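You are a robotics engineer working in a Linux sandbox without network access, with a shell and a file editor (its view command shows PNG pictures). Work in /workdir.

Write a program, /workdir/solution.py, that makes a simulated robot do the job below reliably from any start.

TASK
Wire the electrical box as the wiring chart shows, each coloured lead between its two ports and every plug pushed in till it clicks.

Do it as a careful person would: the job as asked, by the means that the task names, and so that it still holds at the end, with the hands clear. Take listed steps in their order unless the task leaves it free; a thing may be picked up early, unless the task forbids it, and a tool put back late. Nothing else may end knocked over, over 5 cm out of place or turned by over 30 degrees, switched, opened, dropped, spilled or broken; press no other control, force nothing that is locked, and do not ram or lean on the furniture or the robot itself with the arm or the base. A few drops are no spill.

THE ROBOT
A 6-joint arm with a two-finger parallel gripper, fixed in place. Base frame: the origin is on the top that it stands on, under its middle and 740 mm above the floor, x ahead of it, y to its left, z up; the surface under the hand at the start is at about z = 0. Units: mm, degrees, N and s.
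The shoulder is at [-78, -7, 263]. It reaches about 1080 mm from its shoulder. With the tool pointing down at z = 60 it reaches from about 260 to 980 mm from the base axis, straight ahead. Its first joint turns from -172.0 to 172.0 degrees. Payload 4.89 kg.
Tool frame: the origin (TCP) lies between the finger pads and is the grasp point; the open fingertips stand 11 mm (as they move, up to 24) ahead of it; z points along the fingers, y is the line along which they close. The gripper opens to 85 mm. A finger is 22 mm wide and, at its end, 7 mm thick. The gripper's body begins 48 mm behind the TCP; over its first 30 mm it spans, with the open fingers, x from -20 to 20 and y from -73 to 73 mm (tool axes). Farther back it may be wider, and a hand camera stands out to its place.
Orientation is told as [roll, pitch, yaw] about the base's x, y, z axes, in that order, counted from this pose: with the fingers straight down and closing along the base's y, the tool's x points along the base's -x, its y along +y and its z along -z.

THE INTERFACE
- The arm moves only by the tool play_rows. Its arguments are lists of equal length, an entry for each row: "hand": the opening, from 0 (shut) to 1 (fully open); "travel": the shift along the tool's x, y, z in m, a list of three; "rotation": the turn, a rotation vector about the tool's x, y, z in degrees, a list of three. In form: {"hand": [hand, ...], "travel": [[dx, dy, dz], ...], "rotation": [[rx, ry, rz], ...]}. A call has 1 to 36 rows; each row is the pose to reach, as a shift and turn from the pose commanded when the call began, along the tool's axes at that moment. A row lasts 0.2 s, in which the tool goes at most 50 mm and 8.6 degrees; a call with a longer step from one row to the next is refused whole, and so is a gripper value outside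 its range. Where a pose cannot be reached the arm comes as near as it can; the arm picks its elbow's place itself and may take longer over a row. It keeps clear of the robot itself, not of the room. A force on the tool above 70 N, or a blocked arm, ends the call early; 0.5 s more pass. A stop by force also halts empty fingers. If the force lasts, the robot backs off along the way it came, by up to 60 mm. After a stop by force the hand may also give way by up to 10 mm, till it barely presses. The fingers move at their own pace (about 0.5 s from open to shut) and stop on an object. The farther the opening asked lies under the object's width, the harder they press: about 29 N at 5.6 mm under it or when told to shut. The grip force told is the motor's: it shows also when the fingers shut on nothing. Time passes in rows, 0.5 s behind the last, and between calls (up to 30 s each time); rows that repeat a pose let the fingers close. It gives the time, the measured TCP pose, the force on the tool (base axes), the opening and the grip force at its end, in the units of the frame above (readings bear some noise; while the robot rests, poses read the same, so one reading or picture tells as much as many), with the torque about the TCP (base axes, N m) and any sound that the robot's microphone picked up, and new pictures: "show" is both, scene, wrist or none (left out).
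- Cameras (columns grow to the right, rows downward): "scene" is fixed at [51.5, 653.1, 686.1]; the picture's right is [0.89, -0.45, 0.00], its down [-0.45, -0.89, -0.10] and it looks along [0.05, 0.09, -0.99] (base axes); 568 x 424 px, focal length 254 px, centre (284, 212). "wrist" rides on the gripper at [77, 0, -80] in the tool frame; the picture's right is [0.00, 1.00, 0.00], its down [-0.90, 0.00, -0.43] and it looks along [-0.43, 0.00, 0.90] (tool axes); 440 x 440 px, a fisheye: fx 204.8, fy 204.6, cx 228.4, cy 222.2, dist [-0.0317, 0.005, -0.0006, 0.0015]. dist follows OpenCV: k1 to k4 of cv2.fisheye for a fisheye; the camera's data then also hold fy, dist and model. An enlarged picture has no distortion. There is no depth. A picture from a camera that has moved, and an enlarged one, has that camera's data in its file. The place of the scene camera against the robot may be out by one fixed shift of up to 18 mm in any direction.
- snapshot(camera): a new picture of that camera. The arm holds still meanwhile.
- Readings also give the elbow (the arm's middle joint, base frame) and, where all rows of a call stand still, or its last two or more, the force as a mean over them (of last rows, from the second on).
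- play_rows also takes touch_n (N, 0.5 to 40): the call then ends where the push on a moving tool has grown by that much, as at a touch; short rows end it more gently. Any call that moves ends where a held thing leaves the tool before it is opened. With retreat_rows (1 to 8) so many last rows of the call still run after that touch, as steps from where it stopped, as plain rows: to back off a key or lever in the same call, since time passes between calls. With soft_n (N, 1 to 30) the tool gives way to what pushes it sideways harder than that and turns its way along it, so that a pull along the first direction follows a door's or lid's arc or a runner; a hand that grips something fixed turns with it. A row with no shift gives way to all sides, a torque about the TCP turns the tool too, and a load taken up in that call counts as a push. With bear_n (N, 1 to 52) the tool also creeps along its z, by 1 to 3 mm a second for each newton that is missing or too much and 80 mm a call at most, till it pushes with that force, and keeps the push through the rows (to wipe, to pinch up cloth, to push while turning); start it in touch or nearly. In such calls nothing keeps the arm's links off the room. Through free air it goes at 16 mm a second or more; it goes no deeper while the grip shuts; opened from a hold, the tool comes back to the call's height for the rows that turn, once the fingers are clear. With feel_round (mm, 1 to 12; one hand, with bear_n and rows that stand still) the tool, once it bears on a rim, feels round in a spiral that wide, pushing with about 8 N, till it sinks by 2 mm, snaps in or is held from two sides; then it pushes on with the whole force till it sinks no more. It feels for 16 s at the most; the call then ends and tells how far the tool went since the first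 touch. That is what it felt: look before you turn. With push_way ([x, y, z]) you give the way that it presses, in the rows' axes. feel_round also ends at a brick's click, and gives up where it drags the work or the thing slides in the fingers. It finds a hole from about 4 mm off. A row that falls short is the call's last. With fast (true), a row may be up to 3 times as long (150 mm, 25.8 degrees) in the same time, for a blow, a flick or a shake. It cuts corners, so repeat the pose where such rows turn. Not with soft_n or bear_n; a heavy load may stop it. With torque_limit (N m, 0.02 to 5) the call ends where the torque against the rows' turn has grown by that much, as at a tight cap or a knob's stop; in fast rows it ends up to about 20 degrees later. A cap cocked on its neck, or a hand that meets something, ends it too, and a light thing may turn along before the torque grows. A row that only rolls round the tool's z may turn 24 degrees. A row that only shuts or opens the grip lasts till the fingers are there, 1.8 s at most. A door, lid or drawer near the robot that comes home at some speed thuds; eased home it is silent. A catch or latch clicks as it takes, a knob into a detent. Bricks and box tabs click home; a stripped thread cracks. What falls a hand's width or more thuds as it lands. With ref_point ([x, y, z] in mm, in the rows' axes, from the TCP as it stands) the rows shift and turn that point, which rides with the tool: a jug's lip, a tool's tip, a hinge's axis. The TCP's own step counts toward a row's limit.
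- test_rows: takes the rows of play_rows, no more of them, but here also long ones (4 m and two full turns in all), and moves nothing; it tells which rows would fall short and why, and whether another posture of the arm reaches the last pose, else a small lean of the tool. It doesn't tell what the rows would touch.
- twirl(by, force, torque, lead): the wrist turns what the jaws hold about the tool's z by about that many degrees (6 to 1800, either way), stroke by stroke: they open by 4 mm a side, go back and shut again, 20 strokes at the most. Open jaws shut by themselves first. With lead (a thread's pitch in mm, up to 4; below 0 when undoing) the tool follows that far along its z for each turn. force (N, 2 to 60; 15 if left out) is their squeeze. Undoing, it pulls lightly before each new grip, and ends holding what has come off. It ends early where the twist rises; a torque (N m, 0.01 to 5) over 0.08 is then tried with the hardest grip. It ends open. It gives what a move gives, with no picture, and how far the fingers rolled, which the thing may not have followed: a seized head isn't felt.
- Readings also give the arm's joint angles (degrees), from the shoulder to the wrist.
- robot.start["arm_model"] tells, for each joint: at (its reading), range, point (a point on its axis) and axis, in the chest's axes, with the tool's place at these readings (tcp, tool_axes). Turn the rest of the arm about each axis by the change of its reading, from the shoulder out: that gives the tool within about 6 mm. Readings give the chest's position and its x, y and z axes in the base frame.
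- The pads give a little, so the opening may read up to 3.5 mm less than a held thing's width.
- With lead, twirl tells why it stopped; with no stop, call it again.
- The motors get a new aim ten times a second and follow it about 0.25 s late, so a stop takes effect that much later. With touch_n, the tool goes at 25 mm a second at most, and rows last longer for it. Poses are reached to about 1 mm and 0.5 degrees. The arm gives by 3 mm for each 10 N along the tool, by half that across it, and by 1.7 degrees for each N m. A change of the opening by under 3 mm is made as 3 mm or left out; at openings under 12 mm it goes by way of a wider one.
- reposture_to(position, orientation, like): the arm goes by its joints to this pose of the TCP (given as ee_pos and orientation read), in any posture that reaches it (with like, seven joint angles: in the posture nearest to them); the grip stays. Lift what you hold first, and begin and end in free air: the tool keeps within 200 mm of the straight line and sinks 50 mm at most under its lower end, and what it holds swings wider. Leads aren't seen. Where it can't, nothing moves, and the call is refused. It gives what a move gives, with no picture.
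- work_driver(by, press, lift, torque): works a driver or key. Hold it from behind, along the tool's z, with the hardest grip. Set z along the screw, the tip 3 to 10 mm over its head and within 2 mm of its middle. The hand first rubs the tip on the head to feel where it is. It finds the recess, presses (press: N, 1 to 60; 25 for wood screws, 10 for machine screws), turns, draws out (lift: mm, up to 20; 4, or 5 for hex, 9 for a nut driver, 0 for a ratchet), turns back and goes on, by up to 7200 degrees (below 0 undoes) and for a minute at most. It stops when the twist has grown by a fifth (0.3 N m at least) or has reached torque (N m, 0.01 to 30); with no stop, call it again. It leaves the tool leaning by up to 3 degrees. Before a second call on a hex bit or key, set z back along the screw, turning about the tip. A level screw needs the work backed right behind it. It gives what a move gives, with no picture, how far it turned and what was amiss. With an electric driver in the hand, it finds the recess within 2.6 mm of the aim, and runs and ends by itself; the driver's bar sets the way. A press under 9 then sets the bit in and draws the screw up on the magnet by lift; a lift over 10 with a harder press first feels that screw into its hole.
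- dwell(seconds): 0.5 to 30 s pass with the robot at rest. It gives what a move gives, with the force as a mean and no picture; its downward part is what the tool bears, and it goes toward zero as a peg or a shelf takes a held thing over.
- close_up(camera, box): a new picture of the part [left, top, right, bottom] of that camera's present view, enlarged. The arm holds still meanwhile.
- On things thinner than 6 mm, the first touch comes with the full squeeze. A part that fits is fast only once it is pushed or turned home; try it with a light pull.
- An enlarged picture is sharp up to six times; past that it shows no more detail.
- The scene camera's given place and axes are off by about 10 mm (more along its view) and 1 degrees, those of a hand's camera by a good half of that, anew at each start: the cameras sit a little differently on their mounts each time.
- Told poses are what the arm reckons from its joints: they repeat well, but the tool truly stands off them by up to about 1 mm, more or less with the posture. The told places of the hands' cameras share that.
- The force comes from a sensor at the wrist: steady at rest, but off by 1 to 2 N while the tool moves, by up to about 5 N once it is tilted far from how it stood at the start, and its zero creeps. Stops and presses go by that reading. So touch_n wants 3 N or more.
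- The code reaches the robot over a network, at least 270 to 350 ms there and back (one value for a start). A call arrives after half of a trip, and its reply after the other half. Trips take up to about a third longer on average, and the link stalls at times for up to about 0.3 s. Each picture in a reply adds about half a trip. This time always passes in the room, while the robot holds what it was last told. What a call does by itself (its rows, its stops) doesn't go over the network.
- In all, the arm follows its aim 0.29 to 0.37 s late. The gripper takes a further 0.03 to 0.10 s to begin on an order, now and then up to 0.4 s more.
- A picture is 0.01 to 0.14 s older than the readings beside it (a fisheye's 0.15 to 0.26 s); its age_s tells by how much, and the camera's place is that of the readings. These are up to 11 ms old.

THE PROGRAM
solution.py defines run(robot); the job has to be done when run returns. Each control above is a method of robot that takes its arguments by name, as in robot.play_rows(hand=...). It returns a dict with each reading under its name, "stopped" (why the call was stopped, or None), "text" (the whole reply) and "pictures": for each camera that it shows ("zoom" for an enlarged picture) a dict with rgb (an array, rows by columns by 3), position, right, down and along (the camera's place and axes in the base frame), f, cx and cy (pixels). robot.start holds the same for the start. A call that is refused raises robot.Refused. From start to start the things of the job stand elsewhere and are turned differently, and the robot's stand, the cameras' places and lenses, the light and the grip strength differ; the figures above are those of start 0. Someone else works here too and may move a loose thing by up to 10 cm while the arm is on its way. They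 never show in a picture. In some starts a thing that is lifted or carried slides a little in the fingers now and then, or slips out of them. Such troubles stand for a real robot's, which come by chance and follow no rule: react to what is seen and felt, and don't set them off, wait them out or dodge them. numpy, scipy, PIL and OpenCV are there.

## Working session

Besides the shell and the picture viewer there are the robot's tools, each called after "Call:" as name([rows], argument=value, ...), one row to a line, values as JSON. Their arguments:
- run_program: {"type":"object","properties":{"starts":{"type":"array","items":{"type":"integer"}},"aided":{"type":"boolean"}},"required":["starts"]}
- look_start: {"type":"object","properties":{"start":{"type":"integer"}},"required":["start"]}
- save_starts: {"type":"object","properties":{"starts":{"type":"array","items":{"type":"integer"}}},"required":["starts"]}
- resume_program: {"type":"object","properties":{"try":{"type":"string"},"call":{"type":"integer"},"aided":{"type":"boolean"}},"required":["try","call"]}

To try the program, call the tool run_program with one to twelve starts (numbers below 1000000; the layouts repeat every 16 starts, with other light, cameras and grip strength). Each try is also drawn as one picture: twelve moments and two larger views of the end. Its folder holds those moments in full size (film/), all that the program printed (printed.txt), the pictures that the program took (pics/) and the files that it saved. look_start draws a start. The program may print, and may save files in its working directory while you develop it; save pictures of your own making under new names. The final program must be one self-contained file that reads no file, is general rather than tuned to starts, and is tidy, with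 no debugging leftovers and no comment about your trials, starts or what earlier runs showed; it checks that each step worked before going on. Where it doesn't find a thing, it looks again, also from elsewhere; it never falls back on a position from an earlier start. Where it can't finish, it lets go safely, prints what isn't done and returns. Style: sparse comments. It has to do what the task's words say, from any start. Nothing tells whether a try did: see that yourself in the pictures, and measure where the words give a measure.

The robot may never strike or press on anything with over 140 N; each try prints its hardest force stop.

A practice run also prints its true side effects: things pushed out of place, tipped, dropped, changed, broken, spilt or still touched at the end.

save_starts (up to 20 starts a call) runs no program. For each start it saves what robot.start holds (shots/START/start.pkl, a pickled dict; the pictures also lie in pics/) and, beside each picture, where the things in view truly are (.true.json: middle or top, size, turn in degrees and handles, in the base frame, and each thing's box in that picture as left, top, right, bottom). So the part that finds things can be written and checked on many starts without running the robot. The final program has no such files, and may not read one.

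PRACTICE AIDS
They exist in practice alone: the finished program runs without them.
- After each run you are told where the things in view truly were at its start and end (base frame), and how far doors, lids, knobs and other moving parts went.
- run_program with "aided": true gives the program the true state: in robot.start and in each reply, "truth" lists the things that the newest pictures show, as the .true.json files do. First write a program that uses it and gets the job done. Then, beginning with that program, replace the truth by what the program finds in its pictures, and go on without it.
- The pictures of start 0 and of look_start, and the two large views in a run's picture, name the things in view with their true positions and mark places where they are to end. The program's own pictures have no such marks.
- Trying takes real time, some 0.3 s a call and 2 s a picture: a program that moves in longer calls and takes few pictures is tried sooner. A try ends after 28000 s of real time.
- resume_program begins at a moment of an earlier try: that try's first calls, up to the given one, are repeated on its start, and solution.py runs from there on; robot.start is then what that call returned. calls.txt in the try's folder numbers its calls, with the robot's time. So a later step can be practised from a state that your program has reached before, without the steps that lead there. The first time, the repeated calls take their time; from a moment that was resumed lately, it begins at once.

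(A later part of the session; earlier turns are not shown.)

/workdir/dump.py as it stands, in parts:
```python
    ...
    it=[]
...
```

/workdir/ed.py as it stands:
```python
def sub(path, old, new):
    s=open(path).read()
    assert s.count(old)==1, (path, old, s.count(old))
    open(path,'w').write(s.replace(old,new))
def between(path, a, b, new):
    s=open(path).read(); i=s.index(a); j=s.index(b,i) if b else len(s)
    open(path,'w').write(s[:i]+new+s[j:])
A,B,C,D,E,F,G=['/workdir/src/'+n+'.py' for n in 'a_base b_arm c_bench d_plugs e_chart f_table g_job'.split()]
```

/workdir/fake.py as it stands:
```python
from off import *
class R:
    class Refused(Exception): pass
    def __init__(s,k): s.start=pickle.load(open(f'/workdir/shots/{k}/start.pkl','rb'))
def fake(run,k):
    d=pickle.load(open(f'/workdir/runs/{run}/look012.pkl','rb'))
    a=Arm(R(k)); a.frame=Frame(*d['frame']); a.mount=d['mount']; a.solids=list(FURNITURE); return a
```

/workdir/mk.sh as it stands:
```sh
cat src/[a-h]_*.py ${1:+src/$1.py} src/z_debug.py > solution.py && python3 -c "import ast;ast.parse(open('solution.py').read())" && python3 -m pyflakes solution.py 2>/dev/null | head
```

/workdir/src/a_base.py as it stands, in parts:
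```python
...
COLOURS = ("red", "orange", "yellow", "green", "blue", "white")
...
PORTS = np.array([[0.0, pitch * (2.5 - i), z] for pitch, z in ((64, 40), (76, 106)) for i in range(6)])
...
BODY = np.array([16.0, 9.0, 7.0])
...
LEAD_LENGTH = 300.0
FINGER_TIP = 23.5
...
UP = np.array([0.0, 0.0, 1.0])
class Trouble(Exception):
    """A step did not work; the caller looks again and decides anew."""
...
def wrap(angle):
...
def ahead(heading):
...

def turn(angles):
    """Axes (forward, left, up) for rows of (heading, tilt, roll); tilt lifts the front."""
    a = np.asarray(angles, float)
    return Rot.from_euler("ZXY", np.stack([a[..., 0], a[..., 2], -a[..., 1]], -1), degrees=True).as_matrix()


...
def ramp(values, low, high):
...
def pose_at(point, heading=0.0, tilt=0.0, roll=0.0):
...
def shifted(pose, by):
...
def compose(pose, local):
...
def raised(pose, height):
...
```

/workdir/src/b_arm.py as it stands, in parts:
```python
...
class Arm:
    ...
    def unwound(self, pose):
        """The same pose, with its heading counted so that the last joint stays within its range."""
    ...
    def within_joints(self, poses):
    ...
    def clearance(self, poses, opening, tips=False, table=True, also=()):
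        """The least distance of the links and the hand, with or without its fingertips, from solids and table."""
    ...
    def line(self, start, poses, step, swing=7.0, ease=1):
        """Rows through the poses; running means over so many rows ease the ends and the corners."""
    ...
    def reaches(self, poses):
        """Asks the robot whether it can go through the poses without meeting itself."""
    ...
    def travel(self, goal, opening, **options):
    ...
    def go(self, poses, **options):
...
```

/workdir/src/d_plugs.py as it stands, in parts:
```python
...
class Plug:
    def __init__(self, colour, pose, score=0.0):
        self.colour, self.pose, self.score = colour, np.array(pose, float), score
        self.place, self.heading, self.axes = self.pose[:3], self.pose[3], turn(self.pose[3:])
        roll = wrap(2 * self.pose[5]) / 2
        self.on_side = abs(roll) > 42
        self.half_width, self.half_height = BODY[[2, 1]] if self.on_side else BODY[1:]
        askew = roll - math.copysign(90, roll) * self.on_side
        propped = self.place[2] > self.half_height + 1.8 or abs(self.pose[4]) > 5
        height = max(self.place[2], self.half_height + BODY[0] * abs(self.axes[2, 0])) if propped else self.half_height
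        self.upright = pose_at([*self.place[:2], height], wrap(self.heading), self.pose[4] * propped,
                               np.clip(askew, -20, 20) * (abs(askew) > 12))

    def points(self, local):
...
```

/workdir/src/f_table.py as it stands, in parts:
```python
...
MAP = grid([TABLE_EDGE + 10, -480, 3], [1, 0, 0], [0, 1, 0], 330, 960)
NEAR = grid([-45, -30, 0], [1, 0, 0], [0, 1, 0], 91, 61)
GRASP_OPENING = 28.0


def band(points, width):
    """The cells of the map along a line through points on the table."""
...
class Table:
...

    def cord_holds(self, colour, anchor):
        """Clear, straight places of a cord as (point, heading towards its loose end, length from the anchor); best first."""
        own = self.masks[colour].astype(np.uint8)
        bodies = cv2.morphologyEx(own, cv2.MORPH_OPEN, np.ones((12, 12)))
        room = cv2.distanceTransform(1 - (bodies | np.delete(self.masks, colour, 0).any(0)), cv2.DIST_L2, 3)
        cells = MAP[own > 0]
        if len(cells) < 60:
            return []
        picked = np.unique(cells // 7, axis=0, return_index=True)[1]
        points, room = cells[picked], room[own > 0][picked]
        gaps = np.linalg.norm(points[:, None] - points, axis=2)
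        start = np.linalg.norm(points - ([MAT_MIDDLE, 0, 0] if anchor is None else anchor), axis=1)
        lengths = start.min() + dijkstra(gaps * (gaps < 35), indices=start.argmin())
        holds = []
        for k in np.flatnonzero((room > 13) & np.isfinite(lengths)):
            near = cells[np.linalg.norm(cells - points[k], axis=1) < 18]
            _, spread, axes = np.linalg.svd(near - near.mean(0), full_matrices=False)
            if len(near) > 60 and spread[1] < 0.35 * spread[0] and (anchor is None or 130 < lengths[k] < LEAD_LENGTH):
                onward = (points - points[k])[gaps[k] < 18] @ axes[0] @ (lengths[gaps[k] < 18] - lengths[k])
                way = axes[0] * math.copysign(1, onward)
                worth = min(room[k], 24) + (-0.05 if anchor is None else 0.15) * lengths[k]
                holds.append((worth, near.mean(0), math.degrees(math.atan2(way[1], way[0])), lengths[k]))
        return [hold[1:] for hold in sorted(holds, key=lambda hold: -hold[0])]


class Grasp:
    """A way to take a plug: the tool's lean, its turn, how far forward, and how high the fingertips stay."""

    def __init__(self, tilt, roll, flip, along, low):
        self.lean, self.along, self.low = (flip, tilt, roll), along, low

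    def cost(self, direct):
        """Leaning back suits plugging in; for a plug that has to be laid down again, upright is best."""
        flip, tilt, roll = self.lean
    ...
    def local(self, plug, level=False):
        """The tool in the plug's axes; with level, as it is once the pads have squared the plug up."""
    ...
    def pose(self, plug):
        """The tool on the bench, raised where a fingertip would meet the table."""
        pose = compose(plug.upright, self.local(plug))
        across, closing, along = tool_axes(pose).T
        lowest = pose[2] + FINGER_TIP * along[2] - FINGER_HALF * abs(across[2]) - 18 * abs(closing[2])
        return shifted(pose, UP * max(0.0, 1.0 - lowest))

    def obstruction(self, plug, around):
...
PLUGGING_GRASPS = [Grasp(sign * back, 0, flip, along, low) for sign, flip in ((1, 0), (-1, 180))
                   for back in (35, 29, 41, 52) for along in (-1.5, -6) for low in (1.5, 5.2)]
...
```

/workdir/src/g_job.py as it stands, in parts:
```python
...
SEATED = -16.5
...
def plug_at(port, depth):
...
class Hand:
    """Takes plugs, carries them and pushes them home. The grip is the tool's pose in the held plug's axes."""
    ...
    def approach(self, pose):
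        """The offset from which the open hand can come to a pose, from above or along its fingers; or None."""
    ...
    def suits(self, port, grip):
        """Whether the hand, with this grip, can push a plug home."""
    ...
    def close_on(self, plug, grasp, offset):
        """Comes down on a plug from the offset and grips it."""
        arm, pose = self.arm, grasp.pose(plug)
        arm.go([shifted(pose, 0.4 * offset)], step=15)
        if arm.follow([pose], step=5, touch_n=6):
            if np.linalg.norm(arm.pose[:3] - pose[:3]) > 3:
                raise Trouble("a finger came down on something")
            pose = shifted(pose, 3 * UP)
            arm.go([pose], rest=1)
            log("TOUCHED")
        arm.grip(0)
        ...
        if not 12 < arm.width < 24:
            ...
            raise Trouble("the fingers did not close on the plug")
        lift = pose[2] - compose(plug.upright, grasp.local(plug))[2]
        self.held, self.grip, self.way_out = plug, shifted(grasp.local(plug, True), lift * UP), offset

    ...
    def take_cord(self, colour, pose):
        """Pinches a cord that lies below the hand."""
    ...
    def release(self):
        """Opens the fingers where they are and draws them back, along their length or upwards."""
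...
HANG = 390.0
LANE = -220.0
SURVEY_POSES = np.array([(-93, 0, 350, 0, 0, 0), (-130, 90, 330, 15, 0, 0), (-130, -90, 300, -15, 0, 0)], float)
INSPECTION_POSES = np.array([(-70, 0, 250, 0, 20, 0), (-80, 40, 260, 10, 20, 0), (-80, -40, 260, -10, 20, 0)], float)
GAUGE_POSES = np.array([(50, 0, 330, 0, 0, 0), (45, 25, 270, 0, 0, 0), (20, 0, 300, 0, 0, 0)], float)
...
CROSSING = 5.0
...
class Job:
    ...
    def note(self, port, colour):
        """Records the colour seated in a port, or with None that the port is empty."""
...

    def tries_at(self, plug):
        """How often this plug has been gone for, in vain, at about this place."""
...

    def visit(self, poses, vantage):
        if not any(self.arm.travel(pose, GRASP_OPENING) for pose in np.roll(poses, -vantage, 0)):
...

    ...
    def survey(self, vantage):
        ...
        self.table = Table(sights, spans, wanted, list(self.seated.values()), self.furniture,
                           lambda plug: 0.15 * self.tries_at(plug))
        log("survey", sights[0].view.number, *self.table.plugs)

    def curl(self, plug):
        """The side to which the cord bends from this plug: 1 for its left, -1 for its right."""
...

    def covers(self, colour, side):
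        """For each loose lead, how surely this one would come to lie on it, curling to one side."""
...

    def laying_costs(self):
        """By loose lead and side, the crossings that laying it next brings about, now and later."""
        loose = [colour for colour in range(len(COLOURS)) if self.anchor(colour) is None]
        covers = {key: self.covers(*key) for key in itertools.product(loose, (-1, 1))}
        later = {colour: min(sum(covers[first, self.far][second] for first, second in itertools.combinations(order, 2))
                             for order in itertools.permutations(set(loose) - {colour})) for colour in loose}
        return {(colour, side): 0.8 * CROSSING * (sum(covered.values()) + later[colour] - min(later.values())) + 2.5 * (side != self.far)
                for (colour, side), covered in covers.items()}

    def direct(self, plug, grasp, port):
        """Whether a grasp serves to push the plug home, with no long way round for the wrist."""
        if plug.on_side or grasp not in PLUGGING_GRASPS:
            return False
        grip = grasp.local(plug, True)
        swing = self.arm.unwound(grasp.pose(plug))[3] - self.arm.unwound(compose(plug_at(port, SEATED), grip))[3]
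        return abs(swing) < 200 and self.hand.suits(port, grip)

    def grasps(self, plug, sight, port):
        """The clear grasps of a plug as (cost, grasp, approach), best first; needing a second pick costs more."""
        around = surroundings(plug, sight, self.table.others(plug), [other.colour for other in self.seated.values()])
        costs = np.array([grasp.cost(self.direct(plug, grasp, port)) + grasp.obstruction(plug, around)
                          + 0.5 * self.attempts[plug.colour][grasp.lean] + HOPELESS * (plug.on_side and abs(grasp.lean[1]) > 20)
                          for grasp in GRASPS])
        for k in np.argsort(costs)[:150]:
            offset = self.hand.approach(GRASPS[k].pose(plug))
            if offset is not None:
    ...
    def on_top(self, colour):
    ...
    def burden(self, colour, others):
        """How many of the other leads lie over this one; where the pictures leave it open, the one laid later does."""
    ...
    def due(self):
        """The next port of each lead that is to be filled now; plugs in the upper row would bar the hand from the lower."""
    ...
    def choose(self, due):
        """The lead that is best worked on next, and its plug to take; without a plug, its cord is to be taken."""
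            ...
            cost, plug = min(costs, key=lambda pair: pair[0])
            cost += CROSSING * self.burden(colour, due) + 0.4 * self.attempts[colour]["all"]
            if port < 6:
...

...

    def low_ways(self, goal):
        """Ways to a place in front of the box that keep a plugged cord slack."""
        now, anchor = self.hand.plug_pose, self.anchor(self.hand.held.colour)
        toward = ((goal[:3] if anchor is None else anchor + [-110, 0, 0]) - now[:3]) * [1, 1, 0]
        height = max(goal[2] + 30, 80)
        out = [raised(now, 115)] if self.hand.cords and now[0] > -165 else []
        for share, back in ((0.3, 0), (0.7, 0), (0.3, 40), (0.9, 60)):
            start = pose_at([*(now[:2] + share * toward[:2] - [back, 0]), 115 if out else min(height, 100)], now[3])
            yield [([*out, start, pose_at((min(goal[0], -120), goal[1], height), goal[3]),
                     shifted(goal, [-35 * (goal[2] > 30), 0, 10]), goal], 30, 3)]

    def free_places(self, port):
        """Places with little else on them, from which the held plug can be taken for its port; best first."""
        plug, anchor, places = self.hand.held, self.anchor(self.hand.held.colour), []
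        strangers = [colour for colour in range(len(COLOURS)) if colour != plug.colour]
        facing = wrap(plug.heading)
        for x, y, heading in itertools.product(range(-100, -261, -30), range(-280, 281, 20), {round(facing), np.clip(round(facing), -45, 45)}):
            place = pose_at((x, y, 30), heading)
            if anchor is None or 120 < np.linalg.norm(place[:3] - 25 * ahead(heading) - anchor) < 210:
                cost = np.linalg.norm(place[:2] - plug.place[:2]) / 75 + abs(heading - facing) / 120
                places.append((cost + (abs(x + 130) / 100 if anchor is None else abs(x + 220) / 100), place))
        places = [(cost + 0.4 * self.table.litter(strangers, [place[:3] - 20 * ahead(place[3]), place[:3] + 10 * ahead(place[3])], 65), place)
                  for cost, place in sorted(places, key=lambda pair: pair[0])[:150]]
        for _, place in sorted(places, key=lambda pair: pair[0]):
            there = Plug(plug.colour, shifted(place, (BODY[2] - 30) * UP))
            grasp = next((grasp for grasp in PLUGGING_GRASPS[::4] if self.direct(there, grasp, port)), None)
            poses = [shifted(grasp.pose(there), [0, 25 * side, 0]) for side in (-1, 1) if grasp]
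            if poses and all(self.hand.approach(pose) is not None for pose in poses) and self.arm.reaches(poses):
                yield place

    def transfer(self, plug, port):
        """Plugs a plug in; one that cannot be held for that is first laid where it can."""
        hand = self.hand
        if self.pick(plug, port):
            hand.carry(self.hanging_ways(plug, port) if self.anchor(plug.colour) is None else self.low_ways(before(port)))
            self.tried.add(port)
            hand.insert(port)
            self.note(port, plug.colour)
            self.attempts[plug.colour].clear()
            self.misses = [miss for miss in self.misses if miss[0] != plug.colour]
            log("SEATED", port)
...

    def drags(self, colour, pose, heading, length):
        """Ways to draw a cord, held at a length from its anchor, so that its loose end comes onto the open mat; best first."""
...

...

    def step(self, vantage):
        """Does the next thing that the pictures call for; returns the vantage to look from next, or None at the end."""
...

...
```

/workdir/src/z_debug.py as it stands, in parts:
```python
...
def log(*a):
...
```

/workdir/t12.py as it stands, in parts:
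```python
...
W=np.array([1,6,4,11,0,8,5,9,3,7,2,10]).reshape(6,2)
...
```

View /workdir/v/t.png

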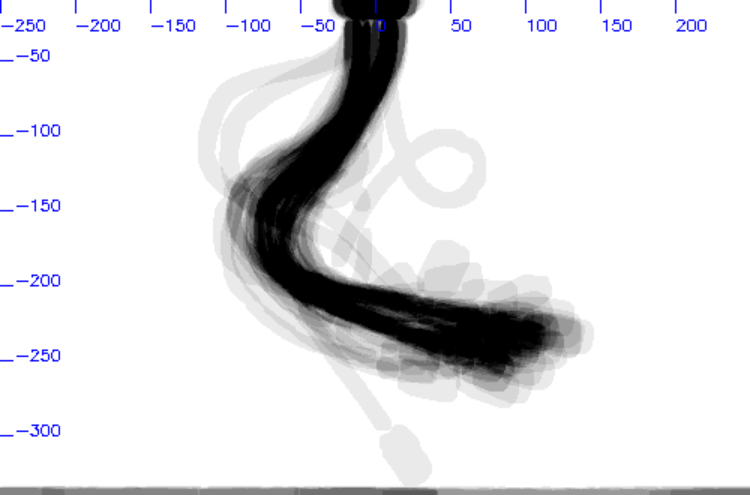

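```bash
cd /workdir && cat > t24.py <<'E'
from t12 import *
def job(run,lay,seated):
    arm=fake(run,lay); J=Job.__new__(Job); J.arm=arm; J.wiring=W; J.seated={}; J.furniture=list(arm.solids); J.hand=Hand(arm,None)
    J.far=-np.sign((arm.frame.axes.T @ -arm.frame.origin)[1]); J.laid=np.zeros(6); J.misses=[]; J.attempts=[collections.Counter() for _ in COLOURS]
    for p in seated: J.note(p,int(np.argwhere(W==p)[0,0]))
    return J
if __name__=='__main__':
  for p in range(6):
    J=job('030_start48',0,[q for q in range(12) if q!=p and q!=W[W[:,0]==p][0,1]])
    pl=Plug(0,pose_at((0,0,7)))
    print(p,[(g.lean[:2],g.along,g.low,round(J.arm.clearance(compose(plug_at(p,SEATED),g.local(pl,True)),18))) for g in PLUGGING_GRASPS if g.along==-1.5 and g.low==1.5])
    print('   single uppers that bar', [q for q in range(6,12) if not job('030_start48',0,[q]).hand.suits(p,PLUGGING_GRASPS[0].local(pl,True))])
E
python3 t24.py
```

```text
0 [((0, 35), -1.5, 1.5, -1), ((0, 29), -1.5, 1.5, -7), ((0, 41), -1.5, 1.5, 4), ((0, 52), -1.5, 1.5, 11), ((180, -35), -1.5, 1.5, -4), ((180, -29), -1.5, 1.5, -10), ((180, -41), -1.5, 1.5, 4), ((180, -52), -1.5, 1.5, 11)]
   single uppers that bar [6, 7]
1 [((0, 35), -1.5, 1.5, 1), ((0, 29), -1.5, 1.5, -4), ((0, 41), -1.5, 1.5, 6), ((0, 52), -1.5, 1.5, 12), ((180, -35), -1.5, 1.5, -4), ((180, -29), -1.5, 1.5, -10), ((180, -41), -1.5, 1.5, 6), ((180, -52), -1.5, 1.5, 12)]
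   single uppers that bar [7, 8]
2 [((0, 35), -1.5, 1.5, 8), ((0, 29), -1.5, 1.5, 7), ((0, 41), -1.5, 1.5, 9), ((0, 52), -1.5, 1.5, 13), ((180, -35), -1.5, 1.5, -4), ((180, -29), -1.5, 1.5, -10), ((180, -41), -1.5, 1.5, 7), ((180, -52), -1.5, 1.5, 13)]
   single uppers that bar []
3 [((0, 35), -1.5, 1.5, 8), ((0, 29), -1.5, 1.5, 7), ((0, 41), -1.5, 1.5, 9), ((0, 52), -1.5, 1.5, 13), ((180, -35), -1.5, 1.5, -4), ((180, -29), -1.5, 1.5, -10), ((180, -41), -1.5, 1.5, 7), ((180, -52), -1.5, 1.5, 13)]
   single uppers that bar []
4 [((0, 35), -1.5, 1.5, 1), ((0, 29), -1.5, 1.5, -4), ((0, 41), -1.5, 1.5, 6), ((0, 52), -1.5, 1.5, 12), ((180, -35), -1.5, 1.5, -4), ((180, -29), -1.5, 1.5, -10), ((180, -41), -1.5, 1.5, 6), ((180, -52), -1.5, 1.5, 12)]
   single uppers that bar [9, 10]
5 [((0, 35), -1.5, 1.5, -1), ((0, 29), -1.5, 1.5, -7), ((0, 41), -1.5, 1.5, 4), ((0, 52), -1.5, 1.5, 11), ((180, -35), -1.5, 1.5, -4), ((180, -29), -1.5, 1.5, -10), ((180, -41), -1.5, 1.5, 4), ((180, -52), -1.5, 1.5, 11)]
   single uppers that bar [10, 11]
```

```bash
cd /workdir && cp -r src src_030 && cat > e1.py <<'E'
from ed import *
sub(D,"self.on_side = abs(roll) > 42","self.on_side = abs(roll) > 65")
sub(D,"""        self.upright = pose_at([*self.place[:2], height], wrap(self.heading), self.pose[4] * propped,
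                               np.clip(askew, -20, 20) * (abs(askew) > 12))
""","""        lean = np.interp(abs(askew), (12, 12.1, 20, 44, 60), (0, 12, 20, 20, 34))
        self.upright = pose_at([*self.place[:2], height], wrap(self.heading), self.pose[4] * propped, math.copysign(lean, askew))
""")
sub(F,"""        return shifted(pose, UP * max(0.0, 1.0 - lowest))
""","""        up = turn(plug.upright[3:])[:, 2]
        return shifted(pose, up / up[2] * max(0.0, 1.0 - lowest))
""")
sub(G,"lift = pose[2] - compose(plug.upright, grasp.local(plug))[2]","lift = np.linalg.norm((pose - compose(plug.upright, grasp.local(plug)))[:3])")
between(F,"    def cord_holds(","class Grasp:",'''    def beside(self, cells, reach):
        """The loose plugs that lie within reach of these cells of the map."""
        return frozenset(plug for plug in self.plugs if np.any(cells & band([plug.place, plug.place], 2 * reach)))

    def cord_holds(self, colour, anchor):
        """Clear, straight places of a cord, best first: near its loose end if it is anchored, else in its middle."""
        own = self.masks[colour].astype(np.uint8)
        bodies = cv2.morphologyEx(own, cv2.MORPH_OPEN, np.ones((12, 12)))
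        room = cv2.distanceTransform(1 - (bodies | np.delete(self.masks, colour, 0).any(0)), cv2.DIST_L2, 3)
        cells = MAP[own > 0]
        if len(cells) < 60:
            return []
        picked = np.unique(cells // 7, axis=0, return_index=True)[1]
        points, room = cells[picked], room[own > 0][picked]
        gaps = np.linalg.norm(points[:, None] - points, axis=2)
        plugs = [plug.place for plug in self.plugs if plug.colour == colour]
        if anchor is None:
            lengths = np.min([np.linalg.norm(points - place, axis=1) for place in plugs or [points[points[:, 0].argmax()]]], 0)
            usable = lengths > 40
        else:
            start = np.linalg.norm(points - anchor, axis=1)
            lengths = start.min() + dijkstra(gaps * (gaps < 35), indices=start.argmin())
            usable = (lengths > 130) & (lengths < LEAD_LENGTH)
        end = plugs[0] if plugs else points[np.where(np.isfinite(lengths), lengths, 0).argmax()]
        holds = []
        for k in np.flatnonzero(usable & (room > 13)):
            near = cells[np.linalg.norm(cells - points[k], axis=1) < 18]
            _, spread, axes = np.linalg.svd(near - near.mean(0), full_matrices=False)
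            if len(near) > 60 and spread[1] < 0.35 * spread[0]:
                holds.append((min(room[k], 24) + 0.15 * lengths[k], Hold(near.mean(0), bearing(axes[0]), lengths[k], end)))
        return [hold for _, hold in sorted(holds, key=lambda pair: -pair[0])]


''')
sub(F,"GRASP_OPENING = 28.0\n",'GRASP_OPENING = 28.0\nHold = collections.namedtuple("Hold", "point heading length end")\n')
sub(A,"def turn(angles):",'''def bearing(way):
    return math.degrees(math.atan2(way[1], way[0]))


def turn(angles):''')
between(G,"    def covers(","    def direct(",'''    def laying_costs(self):
        """By loose lead and side of its curl, what laying it next and the rest after it would cross and cover."""
        table, loose = self.table, frozenset(colour for colour in range(len(COLOURS)) if self.anchor(colour) is None)
        crossed, covered, handles = {}, {}, {}
        for colour, side in itertools.product(loose, (-1, 1)):
            cord = LAID_CORD * [1, side] + [0, PORTS[self.wiring[colour, 0], 1]]
            crossed[colour, side] = {other: ramp(table.litter([other], cord, 24), 0.2, 1.5) for other in loose}
            covered[colour, side] = table.beside(band(cord, 4) | band(cord[:2], 30), 26)
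            handles[colour, side] = {plug for plug in table.plugs if plug.colour == colour and self.curl(plug) == side}
        over = {(colour, other): self.burden(colour, [other]) for colour in loose for other in loose}

        def laying(colour, side, left, barred):
            left = left - {colour}
            barred = frozenset(plug for plug in barred | covered[colour, side] if plug.colour in left)
            return 2.0 * (side != self.far) + 2.5 * sum(crossed[colour, side][other] for other in left) + rest(left, barred)

        @functools.cache
        def rest(left, barred):
            return min((laying(colour, side, left, barred) + 10 * (handles[colour, side] <= barred) + CROSSING * sum(over[colour, other] for other in left)
                        for colour in left for side in (-1, 1)), default=0.0)
        barred = table.beside(table.masks[[colour for colour in range(len(COLOURS)) if colour not in loose]].any(0), 22)
        costs = {key: laying(*key, loose, barred) for key in crossed}
        return {key: cost - min(costs.values()) for key, cost in costs.items()}

''')
sub(G,"LANE = -220.0\n","LANE = -220.0\nLAID_CORD = np.array([(-20, 0), (-80, -12), (-150, -68), (-180, -66), (-203, -35), (-235, 100)])\n")
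sub(G,"cost += CROSSING * self.burden(colour, due) +","cost += CROSSING * (1 + (port > 5)) * self.burden(colour, due) +")
between(G,"    def low_ways(","    def transfer(",'''    def low_ways(self, goal):
        """Ways to a place in front of the box that keep a plugged cord slack, and draw it out from under others first."""
        now, anchor = self.hand.plug_pose, self.anchor(self.hand.held.colour)
        height = max(goal[2] + 30, 80)
        among_cords = self.hand.cords and now[0] > -165
        hub = goal[:2] if anchor is None else anchor[:2] - [150 if among_cords else 110, 0]
        for share, back in ((0.8 if among_cords else 0.3, 0), (0.6, 0), (0.3, 40), (0.9, 40)):
            start = pose_at([*(now[:2] + share * (hub - now[:2]) - [back, 0]), 115 if among_cords else min(height, 100)], now[3])
            yield [([raised(now, 115)] * bool(among_cords) + [start, pose_at((min(goal[0], -120), goal[1], height), goal[3]),
                     shifted(goal, [-35 * (goal[2] > 30), 0, 10]), goal], 30, 3)]

    def resting_places(self):
        """Places that suit the cord of the held plug, each with the turn that leads there without a loop."""
        plug, anchor = self.hand.held, self.anchor(self.hand.held.colour)
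        if anchor is None:
            heading = np.clip(wrap(plug.heading), -45, 45)
            for x, y in itertools.product(range(-110, -201, -30), range(-280, 281, 20)):
                yield pose_at((x, y, 30), heading), heading - wrap(plug.heading)
            return
        bent = wrap(plug.heading + 180)
        if abs(bent) > 120 and bent * (plug.place[1] - anchor[1]) > 0:
            bent -= math.copysign(360, bent)
        for side, (x, heading), aside in itertools.product((-1, 1), ((-195, 65), (-220, 85), (-245, 100), (-265, 115)), (30, 60, 90, 120, 145)):
            yield pose_at((x, anchor[1] + side * aside, 30), side * heading), side * (heading - 180) - bent

    def free_places(self, port):
        """Places with little else on them, from which the held plug can be taken for its port; best first."""
        arm, hand, plug = self.arm, self.hand, self.hand.held
        strangers = [colour for colour in range(len(COLOURS)) if colour != plug.colour]

        def cost(option):
            place, swing = option
            litter = self.table.litter(strangers, [place[:3] - 20 * ahead(place[3]), place[:3] + 10 * ahead(place[3])], 65)
            return (np.linalg.norm(place[:2] - plug.place[:2]) / 75 + abs(swing) / 120 + 0.4 * litter
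                    + 1.5 * max(0, self.tries_at(plug.colour, place[:3], 75) - 1))
        for place, swing in sorted(self.resting_places(), key=cost):
            held = [arm.unwound(compose(raised(place, height), hand.grip)) for height in (30, 80)]
            if abs(held[0][3] - arm.pose[3] - swing) > 90 or not arm.within_joints(held) or arm.clearance(held, GRASP_OPENING) < 12:
                continue
            there = Plug(plug.colour, shifted(place, (BODY[2] - 30) * UP))
            grasp = next((grasp for grasp in PLUGGING_GRASPS[::4] if self.direct(there, grasp, port)), None)
            poses = [shifted(grasp.pose(there), [0, 25 * side, 0]) for side in (-1, 1) if grasp]
            if poses and all(hand.approach(pose) is not None for pose in poses) and arm.reaches(poses):
                yield place

''')
between(G,"    def tries_at(","    def visit(",'''    def tries_at(self, colour, place, reach=15):
        """How often a plug of this colour has been gone for, in vain, at about this place."""
        return sum(other == colour and np.linalg.norm((there - place)[:2]) < reach for other, there in self.misses)

''')
s=open(G).read().replace("self.tries_at(plug)","self.tries_at(plug.colour, plug.place)"); open(G,'w').write(s)
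between(G,"    def drags(","    def step(",'''    def pulls(self, colour, pose, hold):
        """Ways to pull an anchored cord so that its loose end follows onto the open mat, with their costs."""
        anchor, stub = self.anchor(colour), LEAD_LENGTH + 20 - hold.length
        strangers = [other for other in range(len(COLOURS)) if other != colour]
        for x, y in itertools.product(range(-130, -281, -15), range(-330, 331, 20)):
            goal = np.array([x, y, hold.point[2]])
            span, trail = np.linalg.norm(goal - anchor), hold.end - goal
            if span < 0.85 * hold.length and np.linalg.norm(trail) > np.linalg.norm(hold.end - hold.point) + 45:
                end = goal + trail * min(1.0, stub / np.linalg.norm(trail))
                cost = abs(end[0] + 230) / 25 + max(0, abs(end[1]) - 280) / 25 + max(0, 0.7 * hold.length - span) / 40
                cost += np.linalg.norm(goal - hold.point) / 150 + 0.3 * self.table.litter(strangers, [goal, end], 50)
                goal = pose_at([x, y, pose[2] + 3], pose[3] + np.clip(wrap(bearing(trail) - bearing(hold.end - hold.point)), -45, 45))
                yield cost, [shifted((3 * pose + goal) / 4, 25 * UP), shifted(goal, 35 * UP), goal]

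    def hauls(self, colour, pose):
        """Ways to lift a loose lead clear and lay it on a free strip of the mat, plugs towards the box, with their costs."""
        strangers = [other for other in range(len(COLOURS)) if other != colour]
        back = min(pose[0], max(pose[0] - 40, -260))
        for y in range(-340, 341, 20):
            cost = abs(y - pose[1]) / 200 + abs(y) / 300 + 0.3 * self.table.litter(strangers, [(-90, y), (-170, y)], 130)
            places = [(back, pose[1], 90), (back, pose[1], 290), (-100, y, 290), (-100, y, 215), (-215, y, 110), (-280, y, 45), (-285, y, 27)]
            yield cost + 0.1 * self.table.litter(strangers, [(-90, y), (-260, y)], 100), [pose_at(place, pose[3]) for place in places]

    def tug(self, colour):
        """Brings a lead into the open by its cord, where its plugs are hidden or out of reach."""
        self.survey(0)
        arm, anchor = self.arm, self.anchor(colour)
        holds = self.table.cord_holds(colour, anchor)
        holds = holds[2 * self.attempts[colour]["tug"]::2][:12] + holds[:4]
        self.attempts[colour]["tug"] += 1
        for hold, flip in itertools.product(holds, (0, 180)):
            pose = pose_at([*hold.point[:2], FINGER_TIP + 1], hold.heading + flip)
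            offset = self.hand.approach(pose)
            if offset is None:
                continue
            options = sorted(self.hauls(colour, pose) if anchor is None else self.pulls(colour, pose, hold), key=lambda pair: pair[0])
            ways = (way for _, way in options[:25] if arm.within_joints(way) and all(abs(arm.unwound(p)[3] - arm.unwound(pose)[3]) < 90 for p in way)
                    and arm.clearance(arm.line(pose, way, 15.0), GRASP_OPENING, also=self.hand.cords) > 4)
            for way in itertools.islice(ways, 3):
                if arm.travel(shifted(pose, offset), GRASP_OPENING, then=[pose, *way]):
                    log("TUG", COLOURS[colour], pose, hold.length, hold.end, way[-1])
                    self.hand.take_cord(colour, pose)
                    arm.go(way, step=12, ease=4, rest=1)
                    self.hand.release()
                    self.on_top(colour)
                    return
        raise Trouble("no part of the cord can be taken")

''')
E
PYTHONPATH=. python3 e1.py && sh mk.sh && cat > t25.py <<'E'
from t24 import *
import time,re
G['log']=lambda *a: print([(c,round(x,1),b,t) for c,x,b,t in a[1]])
seen={}
for r in sorted(glob.glob('runs/029*')+glob.glob('runs/030*')):
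    run=os.path.basename(r); seen[int(run.split('start')[1])%16]=run
for lay,run in sorted(seen.items()):
    J=job(run,lay,()); J.table,n=table(run,0,[2]*6); t=time.time(); print(lay,end=' '); c,p=J.choose(J.due()); print('   ',COLOURS[c],p and J.curl(p)*J.far,round(time.time()-t,1))
E
python3 t25.py
```

```text
0 [('red', np.float64(10.8), np.int64(0), ''), ('orange', np.float64(3.4), 0, ''), ('yellow', np.float64(0.1), 0, ''), ('green', np.float64(2.6), np.int64(0), ''), ('blue', np.float64(1.9), 0, ''), ('white', np.float64(7.4), 0, '')]
    yellow -1.0 1.5
1 [('red', np.float64(2.0), 0, ''), ('orange', np.float64(3.0), 0, ''), ('yellow', np.float64(3.4), 0, ''), ('green', np.float64(14.6), 0, ''), ('blue', np.float64(0.9), 0, ''), ('white', np.float64(7.6), 0, '')]
    blue 1.0 1.5
2 [('red', np.float64(3.0), 0, ''), ('orange', np.float64(0.9), 0, ''), ('yellow', np.float64(10.6), 0, ''), ('green', np.float64(2.3), 0, ''), ('blue', np.float64(12.8), 0, ''), ('white', np.float64(5.3), 0, '')]
    orange 1.0 1.4
3 [('red', np.float64(7.2), 0, ''), ('orange', np.float64(0.9), 0, ''), ('yellow', np.float64(2.6), 0, ''), ('green', np.float64(2.9), 0, ''), ('blue', np.float64(5.4), 0, ''), ('white', np.float64(8.0), 0, '')]
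    orange 1.0 1.3
4 [('red', np.float64(5.4), 0, ''), ('orange', np.float64(3.0), 0, ''), ('yellow', np.float64(12.9), 1, ''), ('green', np.float64(12.1), 1, ''), ('blue', np.float64(1.3), 0, ''), ('white', np.float64(3.4), 0, '')]
    blue 1.0 1.5
5 [('red', np.float64(5.0), 0, ''), ('orange', np.float64(5.9), 1, ''), ('yellow', np.float64(9.1), 0, ''), ('green', np.float64(12.4), 0, ''), ('blue', np.float64(12.4), 1, ''), ('white', np.float64(19.9), 0, '')]
    red -1.0 1.4
6 [('red', np.float64(0.9), 0, ''), ('orange', np.float64(0.5), 0, ''), ('yellow', np.float64(1.4), 0, ''), ('green', np.float64(7.2), 0, ''), ('blue', np.float64(5.9), np.int64(0), ''), ('white', np.float64(11.5), np.int64(0), '')]
    orange -1.0 1.5
7 [('red', np.float64(0.5), 0, ''), ('orange', np.float64(16.3), 1, ''), ('yellow', np.float64(0.1), 0, ''), ('green', np.float64(5.9), 0, ''), ('blue', np.float64(18.6), 1, ''), ('white', np.float64(5.4), 0, '')]
    yellow -1.0 1.4
8 [('red', np.float64(0.5), 0, ''), ('orange', np.float64(2.9), np.int64(0), ''), ('yellow', np.float64(2.6), np.int64(0), ''), ('green', np.float64(3.4), 0, ''), ('blue', np.float64(0.9), np.int64(0), ''), ('white', np.float64(3.4), 0, '')]
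    red 1.0 1.4
9 [('red', np.float64(0.5), 0, ''), ('orange', np.float64(0.9), 0, ''), ('yellow', np.float64(10.1), 0, ''), ('green', np.float64(13.9), 1, ''), ('blue', np.float64(1.4), 0, ''), ('white', np.float64(12.0), 0, '')]
    red 1.0 1.5
10 [('red', np.float64(12.3), 1, ''), ('orange', np.float64(10.3), 0, ''), ('yellow', np.float64(0.1), 0, ''), ('green', np.float64(1.4), 0, ''), ('blue', np.float64(3.5), 0, ''), ('white', np.float64(21.7), 0, '')]
    yellow 1.0 1.4
11 [('red', np.float64(11.0), 0, ''), ('orange', np.float64(5.9), 1, ''), ('yellow', np.float64(0.1), 0, ''), ('green', np.float64(20.6), 0, ''), ('blue', np.float64(10.4), 1, ''), ('white', np.float64(10.4), 0, '')]
    yellow 1.0 1.5
12 [('red', np.float64(2.5), 0, ''), ('orange', np.float64(9.4), 1, ''), ('yellow', np.float64(0.1), 0, ''), ('green', np.float64(13.4), 0, ''), ('blue', np.float64(4.9), 0, ''), ('white', np.float64(15.9), 0, '')]
    yellow 1.0 1.5
13 [('red', np.float64(4.6), 0, ''), ('orange', np.float64(2.5), 0, ''), ('yellow', np.float64(5.6), 1, ''), ('green', np.float64(5.0), 0, ''), ('blue', np.float64(13.0), 0, ''), ('white', np.float64(14.0), 0, '')]
    orange 1.0 1.4
14 [('red', np.float64(7.5), 0, ''), ('orange', np.float64(19.0), np.int64(0), ''), ('yellow', np.float64(17.4), np.int64(0), ''), ('green', np.float64(6.6), 0, ''), ('blue', np.float64(12.6), 2, ''), ('white', np.float64(14.5), 0, '')]
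    green 1.0 1.4
15 [('red', np.float64(1.9), 0, ''), ('orange', np.float64(0.5), 0, ''), ('yellow', np.float64(1.4), 0, ''), ('green', np.float64(8.7), 1, ''), ('blue', np.float64(5.9), 0, ''), ('white', np.float64(9.0), 0, '')]
    orange -1.0 1.4
```

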